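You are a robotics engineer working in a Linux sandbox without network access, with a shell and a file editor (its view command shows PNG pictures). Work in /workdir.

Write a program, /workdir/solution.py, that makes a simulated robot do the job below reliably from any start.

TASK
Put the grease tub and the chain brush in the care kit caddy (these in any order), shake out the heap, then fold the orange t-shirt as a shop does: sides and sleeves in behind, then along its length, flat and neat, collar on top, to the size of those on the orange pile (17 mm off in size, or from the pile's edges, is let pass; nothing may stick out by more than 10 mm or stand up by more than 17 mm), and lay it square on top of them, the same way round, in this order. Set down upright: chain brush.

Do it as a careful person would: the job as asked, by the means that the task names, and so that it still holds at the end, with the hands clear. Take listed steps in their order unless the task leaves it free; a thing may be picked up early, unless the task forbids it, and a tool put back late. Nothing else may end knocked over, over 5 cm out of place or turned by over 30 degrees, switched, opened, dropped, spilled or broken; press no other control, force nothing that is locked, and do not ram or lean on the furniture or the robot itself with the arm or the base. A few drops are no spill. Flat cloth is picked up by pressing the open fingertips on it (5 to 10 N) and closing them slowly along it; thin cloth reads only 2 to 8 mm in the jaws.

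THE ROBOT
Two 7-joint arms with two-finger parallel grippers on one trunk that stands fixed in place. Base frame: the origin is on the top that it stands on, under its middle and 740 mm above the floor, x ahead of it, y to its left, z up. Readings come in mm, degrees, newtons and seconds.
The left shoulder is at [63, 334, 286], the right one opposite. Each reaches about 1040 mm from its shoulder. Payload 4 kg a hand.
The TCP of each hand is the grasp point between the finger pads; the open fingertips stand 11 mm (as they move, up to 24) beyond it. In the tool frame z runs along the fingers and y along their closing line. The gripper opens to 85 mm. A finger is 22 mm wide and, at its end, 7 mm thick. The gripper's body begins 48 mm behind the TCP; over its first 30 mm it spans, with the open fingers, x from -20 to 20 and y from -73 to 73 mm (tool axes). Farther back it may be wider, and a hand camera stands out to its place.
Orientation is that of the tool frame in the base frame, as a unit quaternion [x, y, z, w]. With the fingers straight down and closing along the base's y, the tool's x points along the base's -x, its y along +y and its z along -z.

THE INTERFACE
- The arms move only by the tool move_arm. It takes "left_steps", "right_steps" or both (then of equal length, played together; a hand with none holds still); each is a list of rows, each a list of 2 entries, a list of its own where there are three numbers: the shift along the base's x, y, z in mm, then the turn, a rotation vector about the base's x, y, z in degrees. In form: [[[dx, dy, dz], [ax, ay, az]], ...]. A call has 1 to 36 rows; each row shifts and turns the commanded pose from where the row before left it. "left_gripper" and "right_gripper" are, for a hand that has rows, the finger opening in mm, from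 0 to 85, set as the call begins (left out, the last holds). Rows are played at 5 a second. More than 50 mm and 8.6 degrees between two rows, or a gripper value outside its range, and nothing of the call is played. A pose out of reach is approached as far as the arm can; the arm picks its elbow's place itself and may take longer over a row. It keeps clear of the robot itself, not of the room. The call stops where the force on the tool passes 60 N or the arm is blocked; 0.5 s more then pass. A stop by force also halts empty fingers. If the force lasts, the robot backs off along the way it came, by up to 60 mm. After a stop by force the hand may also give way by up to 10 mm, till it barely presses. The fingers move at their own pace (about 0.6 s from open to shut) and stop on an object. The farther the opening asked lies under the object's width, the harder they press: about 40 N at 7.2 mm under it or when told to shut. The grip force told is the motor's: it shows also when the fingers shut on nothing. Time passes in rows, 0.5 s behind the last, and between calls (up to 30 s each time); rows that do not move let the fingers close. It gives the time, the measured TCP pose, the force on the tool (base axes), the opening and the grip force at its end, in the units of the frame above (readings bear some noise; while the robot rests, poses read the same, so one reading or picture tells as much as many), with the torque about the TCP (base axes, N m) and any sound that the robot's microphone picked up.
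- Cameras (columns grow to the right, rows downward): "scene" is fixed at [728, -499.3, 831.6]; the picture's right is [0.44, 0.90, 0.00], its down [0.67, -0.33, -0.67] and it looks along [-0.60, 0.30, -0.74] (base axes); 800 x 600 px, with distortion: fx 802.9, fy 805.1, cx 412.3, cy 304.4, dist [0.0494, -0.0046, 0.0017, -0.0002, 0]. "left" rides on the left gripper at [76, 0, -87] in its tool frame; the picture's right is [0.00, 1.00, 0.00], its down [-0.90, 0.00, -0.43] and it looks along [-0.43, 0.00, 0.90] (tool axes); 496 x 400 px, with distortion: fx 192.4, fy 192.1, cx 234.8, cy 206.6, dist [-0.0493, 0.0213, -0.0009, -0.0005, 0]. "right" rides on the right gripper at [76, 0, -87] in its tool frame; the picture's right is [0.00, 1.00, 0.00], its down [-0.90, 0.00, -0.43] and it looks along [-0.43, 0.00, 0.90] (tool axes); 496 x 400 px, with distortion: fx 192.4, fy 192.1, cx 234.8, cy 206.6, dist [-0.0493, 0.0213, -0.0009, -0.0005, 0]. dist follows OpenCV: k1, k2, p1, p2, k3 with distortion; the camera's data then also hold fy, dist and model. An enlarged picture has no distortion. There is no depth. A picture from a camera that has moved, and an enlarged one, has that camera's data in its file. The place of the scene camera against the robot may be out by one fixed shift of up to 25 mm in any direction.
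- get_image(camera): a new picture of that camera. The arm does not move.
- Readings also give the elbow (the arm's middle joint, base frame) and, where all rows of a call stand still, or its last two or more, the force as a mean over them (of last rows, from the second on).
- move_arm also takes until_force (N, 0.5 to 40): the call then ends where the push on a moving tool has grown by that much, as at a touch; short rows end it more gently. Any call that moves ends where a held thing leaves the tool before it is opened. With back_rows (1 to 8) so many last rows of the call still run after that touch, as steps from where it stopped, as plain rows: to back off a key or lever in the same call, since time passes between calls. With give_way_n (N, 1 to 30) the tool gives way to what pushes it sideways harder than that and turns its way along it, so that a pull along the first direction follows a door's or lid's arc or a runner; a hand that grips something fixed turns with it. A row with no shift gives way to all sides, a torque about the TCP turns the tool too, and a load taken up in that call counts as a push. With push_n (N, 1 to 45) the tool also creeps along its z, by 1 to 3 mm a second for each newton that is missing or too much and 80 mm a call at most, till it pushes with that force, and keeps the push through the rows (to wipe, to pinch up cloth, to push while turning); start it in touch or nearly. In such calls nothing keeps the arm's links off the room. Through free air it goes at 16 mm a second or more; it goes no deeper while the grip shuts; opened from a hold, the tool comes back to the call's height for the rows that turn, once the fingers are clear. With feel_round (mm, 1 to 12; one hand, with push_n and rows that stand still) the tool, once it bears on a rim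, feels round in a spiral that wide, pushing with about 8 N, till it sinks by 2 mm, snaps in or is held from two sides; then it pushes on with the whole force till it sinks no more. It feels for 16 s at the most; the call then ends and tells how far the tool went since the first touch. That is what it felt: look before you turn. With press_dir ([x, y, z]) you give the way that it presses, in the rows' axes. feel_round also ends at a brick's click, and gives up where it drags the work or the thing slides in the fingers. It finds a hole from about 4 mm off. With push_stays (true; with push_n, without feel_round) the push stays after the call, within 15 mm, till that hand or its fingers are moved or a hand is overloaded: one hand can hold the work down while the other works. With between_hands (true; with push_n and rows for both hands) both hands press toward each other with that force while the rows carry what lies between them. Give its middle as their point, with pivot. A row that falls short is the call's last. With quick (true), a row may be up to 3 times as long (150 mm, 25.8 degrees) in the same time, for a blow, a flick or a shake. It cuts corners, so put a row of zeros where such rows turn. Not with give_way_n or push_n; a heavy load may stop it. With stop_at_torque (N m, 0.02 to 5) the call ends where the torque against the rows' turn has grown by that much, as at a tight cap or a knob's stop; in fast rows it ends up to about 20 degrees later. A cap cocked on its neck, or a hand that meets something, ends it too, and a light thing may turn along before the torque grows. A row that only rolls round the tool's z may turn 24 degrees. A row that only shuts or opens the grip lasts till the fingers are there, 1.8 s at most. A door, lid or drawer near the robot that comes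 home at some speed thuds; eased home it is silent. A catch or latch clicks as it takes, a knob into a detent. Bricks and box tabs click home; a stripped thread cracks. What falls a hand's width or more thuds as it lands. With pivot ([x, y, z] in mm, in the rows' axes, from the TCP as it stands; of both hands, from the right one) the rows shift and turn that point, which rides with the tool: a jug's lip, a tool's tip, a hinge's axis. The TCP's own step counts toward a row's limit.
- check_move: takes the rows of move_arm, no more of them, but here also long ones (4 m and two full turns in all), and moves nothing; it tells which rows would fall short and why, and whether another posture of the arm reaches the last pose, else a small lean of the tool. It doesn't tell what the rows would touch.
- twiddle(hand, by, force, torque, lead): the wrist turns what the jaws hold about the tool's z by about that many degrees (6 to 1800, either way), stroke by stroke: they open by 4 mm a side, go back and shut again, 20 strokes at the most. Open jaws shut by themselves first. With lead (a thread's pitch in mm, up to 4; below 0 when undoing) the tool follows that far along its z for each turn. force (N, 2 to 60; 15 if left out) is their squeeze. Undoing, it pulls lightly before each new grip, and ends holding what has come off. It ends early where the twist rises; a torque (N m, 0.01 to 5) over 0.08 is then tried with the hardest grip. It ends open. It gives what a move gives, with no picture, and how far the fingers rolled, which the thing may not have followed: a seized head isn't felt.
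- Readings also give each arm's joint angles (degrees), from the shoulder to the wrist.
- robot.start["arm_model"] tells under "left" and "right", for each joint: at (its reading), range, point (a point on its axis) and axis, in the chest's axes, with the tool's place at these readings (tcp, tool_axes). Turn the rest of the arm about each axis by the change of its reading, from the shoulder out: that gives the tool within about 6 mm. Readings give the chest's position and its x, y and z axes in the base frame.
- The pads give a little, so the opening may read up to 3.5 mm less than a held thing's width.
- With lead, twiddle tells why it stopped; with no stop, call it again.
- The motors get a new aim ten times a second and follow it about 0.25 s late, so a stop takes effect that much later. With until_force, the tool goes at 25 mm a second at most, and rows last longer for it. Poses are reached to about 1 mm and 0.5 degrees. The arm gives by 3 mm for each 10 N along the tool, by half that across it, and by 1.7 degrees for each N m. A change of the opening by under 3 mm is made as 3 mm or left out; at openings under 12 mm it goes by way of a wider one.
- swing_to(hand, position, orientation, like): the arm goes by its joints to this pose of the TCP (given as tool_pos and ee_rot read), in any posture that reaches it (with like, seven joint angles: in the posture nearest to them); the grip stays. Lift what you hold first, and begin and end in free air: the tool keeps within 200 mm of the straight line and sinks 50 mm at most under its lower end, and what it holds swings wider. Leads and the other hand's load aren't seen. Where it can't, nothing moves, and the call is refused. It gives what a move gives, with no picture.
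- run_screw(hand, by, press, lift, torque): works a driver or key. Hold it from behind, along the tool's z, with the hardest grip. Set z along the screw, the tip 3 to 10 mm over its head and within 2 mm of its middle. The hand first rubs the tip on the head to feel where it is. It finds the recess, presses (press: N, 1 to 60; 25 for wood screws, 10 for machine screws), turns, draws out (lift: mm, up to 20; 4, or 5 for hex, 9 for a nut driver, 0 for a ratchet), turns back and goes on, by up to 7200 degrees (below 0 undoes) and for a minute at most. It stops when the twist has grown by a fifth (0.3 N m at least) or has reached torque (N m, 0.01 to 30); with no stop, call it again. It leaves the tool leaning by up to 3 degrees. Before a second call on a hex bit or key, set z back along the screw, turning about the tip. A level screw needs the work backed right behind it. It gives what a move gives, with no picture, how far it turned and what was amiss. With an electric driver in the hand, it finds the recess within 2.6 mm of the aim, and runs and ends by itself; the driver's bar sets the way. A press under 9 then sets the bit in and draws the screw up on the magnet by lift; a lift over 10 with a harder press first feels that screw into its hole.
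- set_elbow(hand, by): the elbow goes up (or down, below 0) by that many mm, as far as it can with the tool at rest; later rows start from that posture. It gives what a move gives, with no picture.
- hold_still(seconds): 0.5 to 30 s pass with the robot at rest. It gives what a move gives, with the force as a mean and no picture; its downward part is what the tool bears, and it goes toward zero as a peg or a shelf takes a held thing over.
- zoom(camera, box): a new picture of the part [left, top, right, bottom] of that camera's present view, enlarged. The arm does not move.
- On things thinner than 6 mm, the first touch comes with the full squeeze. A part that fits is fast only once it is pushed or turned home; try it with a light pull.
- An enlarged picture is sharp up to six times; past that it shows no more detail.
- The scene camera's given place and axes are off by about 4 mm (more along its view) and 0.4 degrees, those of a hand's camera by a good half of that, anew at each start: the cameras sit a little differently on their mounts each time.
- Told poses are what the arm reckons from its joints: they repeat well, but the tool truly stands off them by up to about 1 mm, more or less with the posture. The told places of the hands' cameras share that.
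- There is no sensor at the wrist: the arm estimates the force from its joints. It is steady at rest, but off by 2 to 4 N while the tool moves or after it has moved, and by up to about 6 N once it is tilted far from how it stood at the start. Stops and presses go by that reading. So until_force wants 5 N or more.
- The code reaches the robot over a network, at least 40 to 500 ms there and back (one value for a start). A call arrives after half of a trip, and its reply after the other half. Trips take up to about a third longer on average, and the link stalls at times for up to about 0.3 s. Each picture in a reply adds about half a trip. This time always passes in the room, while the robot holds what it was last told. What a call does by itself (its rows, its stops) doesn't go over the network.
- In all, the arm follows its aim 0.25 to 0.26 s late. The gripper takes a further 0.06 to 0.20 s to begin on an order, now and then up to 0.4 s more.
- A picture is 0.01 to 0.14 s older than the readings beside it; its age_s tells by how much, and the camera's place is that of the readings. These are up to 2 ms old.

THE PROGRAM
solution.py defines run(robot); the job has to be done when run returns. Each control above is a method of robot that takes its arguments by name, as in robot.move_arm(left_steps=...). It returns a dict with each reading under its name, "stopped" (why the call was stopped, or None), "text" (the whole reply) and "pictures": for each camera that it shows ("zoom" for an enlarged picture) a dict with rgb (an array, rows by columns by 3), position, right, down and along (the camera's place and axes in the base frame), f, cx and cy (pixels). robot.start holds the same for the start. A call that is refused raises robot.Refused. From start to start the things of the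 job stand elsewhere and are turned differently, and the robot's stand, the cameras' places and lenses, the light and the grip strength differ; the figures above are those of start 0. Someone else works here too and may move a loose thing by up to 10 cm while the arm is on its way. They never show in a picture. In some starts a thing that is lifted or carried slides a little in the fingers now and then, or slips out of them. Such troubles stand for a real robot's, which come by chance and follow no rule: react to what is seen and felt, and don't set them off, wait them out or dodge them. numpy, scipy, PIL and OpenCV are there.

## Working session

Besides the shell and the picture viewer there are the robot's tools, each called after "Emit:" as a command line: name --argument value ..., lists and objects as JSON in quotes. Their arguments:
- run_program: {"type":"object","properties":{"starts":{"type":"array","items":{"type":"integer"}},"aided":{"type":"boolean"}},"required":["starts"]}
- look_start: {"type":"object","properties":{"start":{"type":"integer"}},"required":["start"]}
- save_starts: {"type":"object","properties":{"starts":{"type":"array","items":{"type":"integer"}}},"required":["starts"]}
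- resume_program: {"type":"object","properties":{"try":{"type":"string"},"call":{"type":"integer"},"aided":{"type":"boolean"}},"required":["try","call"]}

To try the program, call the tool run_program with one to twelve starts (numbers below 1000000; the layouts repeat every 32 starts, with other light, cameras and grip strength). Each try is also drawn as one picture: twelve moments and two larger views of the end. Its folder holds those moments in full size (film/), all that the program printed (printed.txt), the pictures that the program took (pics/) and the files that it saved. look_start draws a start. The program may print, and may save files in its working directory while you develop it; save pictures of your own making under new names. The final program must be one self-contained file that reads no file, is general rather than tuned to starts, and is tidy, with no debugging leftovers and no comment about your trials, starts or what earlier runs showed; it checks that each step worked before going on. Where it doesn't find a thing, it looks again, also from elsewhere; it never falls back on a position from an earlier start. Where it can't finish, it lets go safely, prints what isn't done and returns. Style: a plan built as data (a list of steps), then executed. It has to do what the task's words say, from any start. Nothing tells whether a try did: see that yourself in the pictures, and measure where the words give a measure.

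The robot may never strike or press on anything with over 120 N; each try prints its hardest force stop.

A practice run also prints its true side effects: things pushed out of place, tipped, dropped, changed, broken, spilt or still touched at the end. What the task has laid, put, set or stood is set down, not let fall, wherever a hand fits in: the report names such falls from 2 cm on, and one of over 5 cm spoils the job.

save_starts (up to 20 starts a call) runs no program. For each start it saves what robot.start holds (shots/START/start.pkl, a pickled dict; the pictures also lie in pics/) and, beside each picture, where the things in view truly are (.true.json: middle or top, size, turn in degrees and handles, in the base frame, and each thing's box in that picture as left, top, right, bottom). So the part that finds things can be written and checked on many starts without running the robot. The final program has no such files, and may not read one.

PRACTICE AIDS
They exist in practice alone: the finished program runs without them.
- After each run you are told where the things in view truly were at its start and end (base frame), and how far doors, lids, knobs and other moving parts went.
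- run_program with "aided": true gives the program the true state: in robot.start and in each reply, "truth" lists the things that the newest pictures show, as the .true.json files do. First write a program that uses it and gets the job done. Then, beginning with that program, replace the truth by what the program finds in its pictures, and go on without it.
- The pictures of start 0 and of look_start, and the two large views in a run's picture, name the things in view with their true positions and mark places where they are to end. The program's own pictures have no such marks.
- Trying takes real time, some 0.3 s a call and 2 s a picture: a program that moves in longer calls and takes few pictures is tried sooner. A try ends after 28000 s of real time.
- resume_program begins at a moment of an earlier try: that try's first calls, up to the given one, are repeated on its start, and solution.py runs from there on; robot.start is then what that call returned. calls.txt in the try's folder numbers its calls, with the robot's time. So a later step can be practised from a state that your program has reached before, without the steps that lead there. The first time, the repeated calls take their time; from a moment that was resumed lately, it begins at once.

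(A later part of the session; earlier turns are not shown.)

```bash
cd /workdir && wc src/*.py && cat build.sh && cat src/a_geometry.py src/b_arms.py
```

```text
  235  1477 10937 src/a_geometry.py
  247  1595 14682 src/b_arms.py
  155   809  6801 src/c_vision.py
   81   445  3457 src/d_handling.py
   49   228  2043 src/e_shirt.py
  222  1360 10836 src/f_kit.py
  134   805  6742 src/g_spread.py
  102   665  5434 src/h_fold.py
  126   802  6567 src/i_pile.py
   52   206  1977 src/y_plan.py
   88   773  6533 src/z_dev.py
 1491  9165 76009 total
#!/bin/bash
cd /workdir; cat src/[a-y]_*.py src/z_dev.py "$@" > solution.py; python3 -c "import ast;ast.parse(open('solution.py').read())"; date
import cv2
import numpy as np
from scipy import ndimage
from scipy.optimize import least_squares
from scipy.spatial.transform import Rotation

# ---------------------------------------------------------------------------------------------
# Geometry. Work is done in the bench frame: u along the wall, v toward the wall, z up (mm).
# A hand's pose is [u, v, z, yaw, lean u, lean v]: the place of its shut fingertips, the direction
# of its camera's side, and the tilt (degrees) toward which its fingers point.
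# ---------------------------------------------------------------------------------------------
BENCH = Rotation.from_euler("z", -45, degrees=True).as_matrix()
WALL = 450.0
HANDS = ("left", "right")
FOOT = {"left": (BENCH.T @ [60, 330, 0])[:2], "right": (BENCH.T @ [60, -330, 0])[:2]}
SHOULDER_Z, UPPER_ARM, FOREARM, WRIST_TO_TIP, TCP_TO_TIP = 286.0, 421.0, 314.0, 334.0, 24.0
POST = np.array([[0, 0, 0, 0, 0, 35, 48], [-78, -78, 118, 44, 44, 102, 30], [-6, -6, 120, -150, -150, 940, 20]], float)
BEHIND_POST = np.array([[-6 + k / 2, -6 - k, 120, -150 + k / 2, -150 - k, 940, 20] for k in (50, 100, 150, 200, 250)])


class Trouble(Exception):
    """A step did not go as planned."""


def other(hand):
    return "right" if hand == "left" else "left"


def norm(a):
    return np.linalg.norm(a, axis=-1)


def unit(a):
    a = np.asarray(a, float)
    return a / np.maximum(norm(a), 1e-9)[..., None]


def heading(d):
    return np.degrees(np.arctan2(d[1], d[0]))


def toward(angle):
    return np.array([np.cos(np.radians(angle)), np.sin(np.radians(angle))])


def left_of(d):
    return np.array([-d[1], d[0]])


def wrap(angle):
    return (angle + 180) % 360 - 180


def moved(q, by=(0, 0), up=0.0):
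    shifted = np.array(q, float)
    shifted[:3] += [by[0], by[1], up]
    return shifted


def tool_axes(q):
    """The tool's axes (as columns) in the bench frame, for one pose or many."""
    q = np.asarray(q, float)
    zero = np.zeros_like(q[..., 0])
    tilt = Rotation.from_rotvec(np.stack([q[..., 5], -q[..., 4], zero], -1), degrees=True)
    turn = Rotation.from_rotvec(np.stack([zero, zero, q[..., 3]], -1), degrees=True)
    return (tilt * turn).as_matrix() * [1, -1, -1]


def grazing(q, opening):
    """The pose at the height at which the lower fingertip just meets the bench."""
    x, y, z = np.abs(tool_axes(q[:6])[2])
    return moved(q, up=11 * x + (opening / 2 + 7) * y - 13 * (opening / 85) ** 2 * z - q[2])


def pose_from_reading(position, quaternion):
    axes = BENCH.T @ Rotation.from_quat(quaternion).as_matrix()
    lean = unit(axes[:2, 2]) * np.degrees(np.arccos(np.clip(-axes[2, 2], -1, 1)))
    upright = Rotation.from_rotvec([-lean[1], lean[0], 0], degrees=True).as_matrix() @ axes
    return np.array([*(BENCH.T @ position + TCP_TO_TIP * axes[:, 2]), heading(upright[:, 0]), *lean])


def in_range(hand, xy, yaw):
    """The same direction, counted so that the wrist's end stop is not crossed."""
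    outward = heading(np.asarray(xy[:2]) - FOOT[hand])
    return outward + wrap(yaw - outward)


def upright_rod(xy, height, radius):
    """An obstacle, given like all others by two ends and a radius."""
    return [xy[0], xy[1], 0, xy[0], xy[1], max(height - 0.6 * radius, 1), radius]


class Chain:
    """An arm's joints: tells how the elbow will swing while the tool follows a path."""

    def __init__(self, hand, model):
        chest = np.array([0, 0, SHOULDER_Z])
        self.hand = hand
        self.zero = np.array(model["at"])
        self.points = (np.array(model["point"]) + chest) @ BENCH
        self.axes = unit(model["axis"]) @ BENCH
        self.tool = BENCH.T @ np.array(model["tool_axes"]).T
        self.tip = (np.array(model["tcp"]) + chest) @ BENCH + TCP_TO_TIP * self.tool[:, 2]

    def place(self, joints):
        turns = Rotation.from_rotvec(self.axes * (joints - self.zero)[:, None], degrees=True).as_matrix()
        turned, shift, points, axes = np.eye(3), np.zeros(3), [], []
        for point, axis, turn in zip(self.points, self.axes, turns):
            points.append(turned @ point + shift)
            axes.append(turned @ axis)
            shift = shift + turned @ (point - turn @ point)
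            turned = turned @ turn
        return turned @ self.tip + shift, turned @ self.tool, np.array(points), np.array(axes)

    def swivel(self, joints):
        """The elbow's angle from upright, about the line from the shoulder to the wrist."""
        points = self.place(joints)[2]
        line, elbow = unit(points[5] - points[1]), points[3] - points[1]
        upward = unit([0, 0, 1] - line * line[2])
        return heading([elbow @ upward, elbow @ np.cross(upward, line)])

    def jacobian(self, joints):
        tip, _, points, axes = self.place(joints)
        return np.vstack([np.cross(axes, tip - points).T / 1000, axes.T])

    def nearer(self, joints, q, free=1.0):
        """Joint angles that bring the tool nearer to a pose, with the least change."""
        tip, tool = self.place(joints)[:2]
        jacobian = self.jacobian(joints) * free
        error = [*(q[:3] - tip) / 1000, *Rotation.from_matrix(tool_axes(q) @ tool.T).as_rotvec()]
        return joints + np.degrees(jacobian.T @ np.linalg.solve(jacobian @ jacobian.T + 1e-5 * np.eye(6), error))

    def follow(self, joints, start, poses):
        """The joint angles at each pose of a path."""
        result = []
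        for before, after in zip([start, *poses], poses):
            for q in np.linspace(before, after, 4)[1:]:
                joints = self.nearer(joints, q)
            result.append(joints)
        return np.array(result)

    def posture(self, q, swivel=0.0):
        """The joint angles for a pose, with the elbow so many degrees to the side of the arm's line."""
        wrist = q[:3] - WRIST_TO_TIP * tool_axes(q)[:, 2] - [*FOOT[self.hand], SHOULDER_Z]
        span, outward, sense = norm(wrist), heading(wrist), -1 if self.hand == "left" else 1
        bend = np.degrees(np.arccos(np.clip((span ** 2 - UPPER_ARM ** 2 - FOREARM ** 2) / (2 * UPPER_ARM * FOREARM), -1, 1)))
        lift = np.degrees(np.arccos(wrist[2] / span)) - heading([UPPER_ARM, 0] + FOREARM * toward(bend))
        turn = sense * (outward - 45)
        reached = np.clip(turn, -165, 165)
        joints = np.array([reached, lift, reached - turn, bend, 0, 180 - lift - bend, sense * (q[3] - outward)])
        for _ in range(5):
            joints = self.nearer(joints, q, np.arange(7) != 2)
        for _ in range(40):
            lack = swivel - self.swivel(joints)
            if abs(lack) < 0.6:
                break
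            idle = np.linalg.svd(self.jacobian(joints))[2][-1]
            rate = self.swivel(joints + idle) - self.swivel(joints)
            joints = self.nearer(joints + np.clip(lack / rate, -8, 8) * idle, q)
        return self.nearer(joints, q)


def hand_balls(opening):
    """Balls [x, y, z, radius] that cover a hand, in tool axes from its fingertips."""
    half = opening / 2
    balls = [[x, side * y, z, radius] for side in (1, -1) for x, y, z, radius in
             ((6, half + 3, -6, 6), (-6, half + 3, -6, 6), (0, half + 3, -24, 12), (0, half + 10, -46, 17))]
    balls += [[0, side * (0.3 * half + 40), -86, 21] for side in (1, -1)]
    balls += [[0, 0, -99, 40], [0, 0, -144, 45], [0, 0, -199, 45], [0, 0, -264, 45], [0, 0, -334, 58],
              [76, 0, -121, 20], [65, 28, -194, 24], [65, -28, -194, 24], [-52, 0, -134, 24]]
    return np.array(balls, float)


def arm_balls(hand, q, opening, swivel):
    """Balls [poses, balls, 4] that cover hand and arm, and the room that the joints have left."""
    q = np.atleast_2d(q)
    axes, own = tool_axes(q), hand_balls(opening)
    centres = q[:, None, :3] + np.einsum("nij,bj->nbi", axes, own[:, :3])
    shoulder = np.array([*FOOT[hand], SHOULDER_Z])
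    wrist = q[:, :3] - WRIST_TO_TIP * axes[:, :, 2]
    span, line = norm(wrist - shoulder), unit(wrist - shoulder)
    along = np.clip((UPPER_ARM ** 2 - FOREARM ** 2 + span ** 2) / (2 * span), 0, UPPER_ARM)
    upward = unit([0, 0, 1] - line * line[:, 2:])
    swivel = np.radians(np.reshape(swivel, (-1, 1)))
    outward = np.cos(swivel) * upward + np.sin(swivel) * np.cross(upward, line)
    elbow = shoulder + line * along[:, None] + outward * np.sqrt(UPPER_ARM ** 2 - along ** 2)[:, None]
    share = np.array([0.25, 0.5, 0.75, 1.0])[None, :, None]
    forearm = wrist[:, None] + share * (elbow - wrist)[:, None]
    upper = shoulder + (share - 0.25) * (elbow - shoulder)[:, None]
    centres = np.concatenate([centres, forearm, upper], 1)
    radii = np.broadcast_to(np.concatenate([own[:, 3], [45, 45, 48, 64, 66, 50, 50, 52]])[:, None], (*centres.shape[:2], 1))
    forward = np.einsum("ni,nij->jn", unit(wrist - elbow), axes)
    bend = np.degrees(np.arccos(np.clip(forward[2], -1, 1)))
    offset = wrist[:, :2] - FOOT[hand]
    twist = q[:, 3] - heading(offset.T)
    twist = np.abs(twist + wrap(heading(forward) - twist))
    slack = np.min([span - 238, 732 - span, norm(offset) - 130, 3 * (117 - bend), 3 * (175 - twist)], 0)
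    return np.concatenate([centres, radii], 2), slack


def gap_to_rods(balls, rods):
    gap = np.full(len(balls), np.inf)
    for rod in rods:
        offset, along = balls[..., :3] - rod[:3], rod[3:6] - rod[:3]
        nearest = np.clip(offset @ along / (along @ along), 0, 1)[..., None] * along
        gap = np.minimum(gap, (norm(offset - nearest) - balls[..., 3]).min(1) - rod[6])
    return gap


def gap_between(balls, others):
    a, b = balls[..., :3], others[..., :3]
    squares = np.sum(a * a, -1)[..., None] + np.sum(b * b, -1)[..., None, :] - 2 * a @ np.swapaxes(b, -1, -2)
    return (np.sqrt(np.maximum(squares, 0)) - balls[..., 3:] - others[..., None, :, 3]).min((-1, -2))


def clearances(hand, q, opening, swivel, things, other_arm):
    """How far each pose keeps the arm from its limits and from all that it could touch."""
    balls, slack = arm_balls(hand, q, opening, swivel)
    gripper = balls[:, :len(hand_balls(opening))]
    column = np.array([upright_rod(FOOT[hand], 290, 50)])
    return {"joints": slack,
            "wall": (WALL - balls[..., 1] - balls[..., 3]).min(1),
            "bench": (gripper[:, 8:, 2] - gripper[:, 8:, 3]).min(1),
            "post": gap_to_rods(balls, [*POST, *BEHIND_POST]),
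            "itself": np.minimum(gap_to_rods(gripper, column), gap_between(gripper, balls[:, -4:])),
            "things": gap_to_rods(gripper, things),
            "other arm": gap_between(balls, other_arm) - 8}


def block_rods(centre, angle, size, height):
    """Rods that fill a flat block whose length points along the angle."""
    along, radius = toward(angle), height / 2
    ends = [centre + side * (size[1] / 2 - 0.6 * radius) * along for side in (1, -1)]
    offsets = np.linspace(-1, 1, 5) * (size[0] / 2 - 0.6 * radius)
    return [[*(ends[0] + k * left_of(along)), radius, *(ends[1] + k * left_of(along)), radius, radius + 3] for k in offsets]


# ---------------------------------------------------------------------------------------------
# Motion. A stop is [u, v, z, yaw]; the lean that keeps the arm clear is worked out here.
# ---------------------------------------------------------------------------------------------
LEANS = np.array([[0.0, 0.0]] + [tilt * toward(a) for tilt in (4, 8, 13, 18, 24, 30, 37, 45, 54)
                                 for a in np.arange(0, 360, 15 if tilt > 10 else 30)])
MARGINS = {"joints": 24, "wall": 11, "bench": 14, "post": 15, "itself": 24, "things": 12, "other arm": 20}
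RIGHT_SWIVELS = (-16.0, -32.0, -48.0, -64.0)
STEP, TURN, SWIVEL_PLAY, LEFT_PLAY = 46.0, 8.4, 8.0, 13.0


def with_leans(stop):
    return np.column_stack([np.tile(stop[:4], (len(LEANS), 1)), LEANS])


class Arms:
    """Moves both hands and keeps the newest readings."""

    def __init__(self, robot):
        self.robot = robot
        self.reading = dict(robot.start)
        self.chain = {hand: Chain(hand, robot.start["arm_model"][hand]) for hand in HANDS}
        self.things = np.zeros((0, 7))
        self.aim = {}
        for hand in HANDS:
            q = self.measured(hand)
            expected = heading(q[:2] - FOOT[hand]) + self.joints(hand)[6] * (-1 if hand == "left" else 1)
            q[3] = expected + wrap(q[3] - expected)
            self.aim[hand] = q

    def measured(self, hand):
        q = pose_from_reading(self.reading[hand + "_tool_pos"], self.reading[hand + "_ee_rot"])
        if hand in self.aim:
            q[3] = self.aim[hand][3] + wrap(q[3] - self.aim[hand][3])
        return q

    def joints(self, hand):
        return np.array(self.reading[hand + "_joint angles"], float)

    def swivel(self, hand):
        return self.chain[hand].swivel(self.joints(hand))

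    def gap(self, hand):
        return self.reading[hand + "_finger_gap"]

    def force(self, hand):
        return BENCH.T @ self.reading[hand + "_force"]

    def plan(self, stops, opening=None, cant=None, spacing=2 * STEP, steered=False):
        """Poses through the stops, with the least lean that keeps both arms clear. cant is the lean along the
        closing line that the last pose should have. In a steered plan, each pose ends with its elbow's swivel."""
        count = max(len(places) for places in stops.values())
        paths = {hand: [self.aim[hand][:4]] for hand in HANDS}
        for i in range(count):
            goals = {hand: stops[hand][min(i, len(stops[hand]) - 1)] if hand in stops else paths[hand][0] for hand in HANDS}
            moves = [np.array(goals[hand], float) - paths[hand][-1] for hand in HANDS]
            parts = int(np.ceil(max(max(norm(d[:3]) / spacing, abs(d[3]) / (3.8 * TURN), 1) for d in moves)))
            for hand in HANDS:
                paths[hand] += list(np.linspace(paths[hand][-1], goals[hand], parts + 1)[1:])
        count = len(paths["left"]) - 1
        poses = {hand: np.column_stack([paths[hand][1:], np.tile(self.aim[hand][4:] * (hand not in stops), (count, 1))])
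                 for hand in HANDS}
        swivel = {hand: np.full(count, self.swivel(hand)) for hand in HANDS}
        width = {hand: max(self.gap(hand), (opening or 0) * (hand in stops)) for hand in HANDS}
        for _ in range(2):
            for hand in sorted(stops, reverse=steered):
                neighbour = arm_balls(other(hand), poses[other(hand)], width[other(hand)], swivel[other(hand)])[0]
                free = steered and hand == "right"
                choices = np.tile(RIGHT_SWIVELS, (count, 1)) if free else swivel[hand][:, None]
                poses[hand], swivel[hand] = self.lean_along(hand, poses[hand], width[hand], choices, neighbour, cant)
                if not free:
                    swivel[hand] = np.clip(self.drift(hand, poses[hand]), *(np.array([-1, 1]) * (LEFT_PLAY if steered else 180)))
        return {hand: np.column_stack([poses[hand], swivel[hand]]) if steered else poses[hand] for hand in stops}

    def drift(self, hand, poses):
        """The swivel that the elbow will take by itself at each pose of a path."""
        chain = self.chain[hand]
        return np.array([chain.swivel(angles) for angles in chain.follow(self.joints(hand), self.aim[hand], poses)])

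    def strain(self, hand, poses, opening, swivel, neighbour):
        """What speaks against each of some poses: its lean, and all that it comes too near to."""
        room = clearances(hand, poses, opening, swivel, self.things, neighbour)
        lack = np.array([np.maximum(1 - room[name] / margin, 0) for name, margin in MARGINS.items()])
        return 0.5 * norm(poses[:, 4:]) + np.sum(15 * lack + 70 * lack ** 2, 0)

    def other_arm(self, hand):
        hand = other(hand)
        return arm_balls(hand, self.aim[hand], self.gap(hand), self.swivel(hand))[0][0]

    def lean_along(self, hand, poses, opening, swivels, neighbour, cant):
        """The cheapest sequence of leans along a path, and of the swivels that are open to each pose."""
        def effort(lean, swivel):
            return 0.4 * lean + 0.02 * lean ** 2 + 0.15 * np.abs(swivel)

        option, leans = np.divmod(np.arange(swivels.shape[1] * len(LEANS)), len(LEANS))
        leans, angles = LEANS[leans], swivels[0, option]
        change = effort(norm(leans[:, None] - leans), angles[:, None] - angles).astype(np.float32)
        total, choices = effort(norm(leans - self.aim[hand][4:]), angles - self.swivel(hand)), []
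        plays = (-SWIVEL_PLAY, SWIVEL_PLAY) if swivels.shape[1] > 1 else (0,)
        for i, q in enumerate(poses):
            states = np.column_stack([np.tile(q[:4], (len(leans), 1)), leans])
            cost = np.mean([self.strain(hand, states, opening, swivels[i, option] + play, neighbour[i]) for play in plays], 0)
            if cant is not None and i == len(poses) - 1:
                cost += 3 * np.abs(leans @ left_of(toward(q[3])) - cant) + 0.5 * norm(leans)
            if i:
                ways = total.astype(np.float32) + change
                choices.append(np.argmin(ways, 1))
                total = np.min(ways, 1)
            total = total + cost
        picked = [np.argmin(total)]
        for choice in reversed(choices):
            picked.append(choice[picked[-1]])
        picked = picked[::-1]
        return np.column_stack([poses[:, :4], leans[picked]]), swivels[np.arange(len(poses)), option[picked]]

    def sound_part(self, paths):
        """How many poses of the paths can be followed before an elbow has strayed too far."""
        count = len(next(iter(paths.values())))
        for hand, poses in paths.items():
            swivel = self.drift(hand, poses)
            room = [clearances(hand, poses, 0, angle, self.things, self.other_arm(hand)) for angle in (swivel, 0)]
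            strays = np.abs(swivel) > 35
            for name in ("wall", "post"):
                strays |= room[0][name] < np.minimum(room[1][name] - 7, 14)
            count = min([count, *np.nonzero(strays)[0]])
        return count

    def travel(self, stops, step=STEP, grip=None):
        """Takes one hand or both through their stops, and sets the elbows right where they stray."""
        stops = {hand: np.atleast_2d(np.array(places, float)) for hand, places in stops.items()}
        paths = self.plan(stops, grip, spacing=2 * step)
        count = self.sound_part(paths)
        while count < len(next(iter(paths.values()))):
            if count:
                self.go({hand: path[:count] for hand, path in paths.items()}, step=step, grip=grip)
            for hand in paths:
                self.untwist(hand, 3)
            paths = self.plan({hand: path[count:, :4] for hand, path in paths.items()}, grip, spacing=2.1 * step)
            count = max(self.sound_part(paths), 1)
        self.go(paths, step=step, grip=grip)

    def steer(self, stops, step=STEP, spacing=45, cant=None, graze=False):
        """Takes the hands through their stops, with the right elbow set so that its arm bends round what is in the way.
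        With graze, the stops give the height of the lower fingertip."""
        paths = self.plan(stops, cant=cant, spacing=spacing, steered=True)
        if graze:
            paths = {hand: np.array([moved(grazing(q, self.gap(hand)), up=q[2]) for q in path]) for hand, path in paths.items()}
        while len(next(iter(paths.values()))):
            count = 36
            for hand, path in paths.items():
                wanted, play = (path[:, 6], SWIVEL_PLAY + 3) if hand == "right" else (np.zeros(len(path)), LEFT_PLAY)
                if np.any(np.abs(self.drift(hand, path[:2, :6]) - wanted[:2]) > play):
                    self.set_elbow(hand, wanted[:2].mean())
                strays = np.abs(self.drift(hand, path[:, :6]) - wanted) > play
                count = max(min([count, *np.nonzero(strays)[0]]), 1)
            self.go({hand: path[:count, :6] for hand, path in paths.items()}, step=step)
            paths = {hand: path[count:] for hand, path in paths.items()}

    def set_elbow(self, hand, swivel):
        """Raises or lowers an elbow to a swivel, with the tool at rest."""
        chain = self.chain[hand]
        now, then = (chain.place(joints)[2][3, 2] for joints in (self.joints(hand), chain.posture(self.aim[hand], swivel)))
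        joints = self.joints(hand) #DEV
        reply = self.robot.set_elbow(hand=hand, by=float(then - now + 5 * np.sign(then - now)))
        self.reading.update(reply)
        DEV["calls"] = DEV.get("calls", 0) + 1; log("#%d elbow" % DEV["calls"], hand, "by %.0f" % (then - now), "sw %.0f -> %.0f want %.0f" % (chain.swivel(joints), chain.swivel(self.joints(hand)), swivel), self.joints(hand).round(), self.reading["time_s"], np.round(self.measured(hand) - self.aim[hand], 1), reply["stopped"] or "", [l for l in reply["text"].split("\n") if not l.startswith(("left_", "right_", "time_s", "chest", "left joints", "right joints"))]) #DEV
        if reply["stopped"]:
            raise Trouble(reply["stopped"])

    def cut(self, paths, step):
        """Cuts the hands' paths into poses that lie one row apart."""
        poses = {hand: [self.aim[hand].copy()] for hand in paths}
        for hand in paths:
            if self.aim[hand][2] > 30 and not 0.5 < self.gap(hand) < 15:
                poses[hand][0][:3] += np.clip(self.measured(hand)[:3] - self.aim[hand][:3], -1.5, 1.5)
        for i in range(max(len(path) for path in paths.values())):
            goals = {hand: path[min(i, len(path) - 1)] for hand, path in paths.items()}
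            length = step[i] if np.ndim(step) else step
            moves = [goals[hand] - poses[hand][-1] for hand in paths]
            count = max(max(norm(d[:3]) / length, 1.02 * norm(d[3:]) / TURN, 1) for d in moves)
            for hand in paths:
                poses[hand] += list(np.linspace(poses[hand][-1], goals[hand], int(np.ceil(count - 0.01)) + 1)[1:])
        return {hand: np.array(chain) for hand, chain in poses.items()}

    def go(self, paths, step=STEP, grip=None, **options):
        """Takes the hands through their poses together. Tells whether a touch ended the move."""
        chains = self.cut({hand: np.atleast_2d(path) for hand, path in paths.items()}, step)
        count = len(next(iter(chains.values()))) - 1
        for first in range(0, count, 36):
            call = dict(options)
            for hand, chain in chains.items():
                part = chain[first:first + 37]
                axes = tool_axes(part)
                shifts = np.diff(part[:, :3] - TCP_TO_TIP * axes[:, :, 2], axis=0) @ BENCH.T
                turns = Rotation.from_matrix(BENCH @ axes[1:] @ np.swapaxes(BENCH @ axes[:-1], 1, 2))
                call[hand + "_steps"] = np.stack([shifts, turns.as_rotvec(degrees=True)], 1).tolist()
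                if grip is not None:
                    call[hand + "_gripper"] = float(grip)
                self.aim[hand] = part[-1].copy()
            before = {h: self.joints(h) for h in HANDS} #DEV
            reply = self.robot.move_arm(**call)
            self.reading.update(reply)
            trace_move(self, chains, first, reply, before, options) #DEV
            short = "out of reach" in reply["text"] and any(
                norm(self.measured(hand)[:3] - self.aim[hand][:3]) > 8 for hand in chains)
            if reply["stopped"] or short or "push_n" in options:
                for hand in chains:
                    self.aim[hand] = self.measured(hand)
                    self.aim[hand][2] -= 0.3 * max(self.force(hand)[2], 0)
            if reply["stopped"] and "as much as was asked" in reply["stopped"]:
                return True
            if reply["stopped"] and "left the tool" in reply["stopped"] and all(self.gap(hand) > 20 for hand in chains):
                rest = {hand: chain[np.argmin(norm(chain[:, :3] - self.aim[hand][:3])) + 1:] for hand, chain in chains.items()}
                return self.go({hand: [*part, chains[hand][-1]] for hand, part in rest.items()}, **options)
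            if reply["stopped"] or short:
                raise Trouble(reply["stopped"] or "a pose was out of reach")
        return False

    def grip(self, hands, opening, rows=2, **options):
        self.go({hand: [self.aim[hand]] * rows for hand in hands}, grip=opening, **options)

    def swing(self, hand, q, swivel=0.0):
        """Moves an arm by its joints to a pose in free air, and sets its elbow."""
        axes = BENCH @ tool_axes(q)
        joints = self.joints(hand) #DEV
        reply = self.robot.swing_to(hand=hand, position=(BENCH @ q[:3] - TCP_TO_TIP * axes[:, 2]).tolist(),
                                    orientation=Rotation.from_matrix(axes).as_quat().tolist(),
                                    like=self.chain[hand].posture(q, swivel).tolist())
        self.reading.update(reply)
        self.aim[hand] = np.array(q, float)
        DEV["calls"] = DEV.get("calls", 0) + 1; log("#%d swing" % DEV["calls"], hand, joints.round(), self.joints(hand).round(), self.reading["time_s"], np.round(self.measured(hand) - q, 1), reply["stopped"] or "", "gap", self.gap(hand)) #DEV
        self.aim[hand] = self.measured(hand)
        if reply["stopped"]:
            raise Trouble(reply["stopped"])

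    def untwist(self, hand, limit=15):
        if abs(self.swivel(hand)) > limit or abs(self.joints(hand)[2]) > 2 * limit:
            self.swing(hand, self.aim[hand])

    def look(self, camera, box=None):
        if box is None:
            reply = self.robot.get_image(camera=camera)
        else:
            reply = self.robot.zoom(camera=camera, box=[int(round(side)) for side in box])
        trace_picture(self, camera, box, reply) #DEV
        return View(reply["pictures"][camera if box is None else "zoom"])
```

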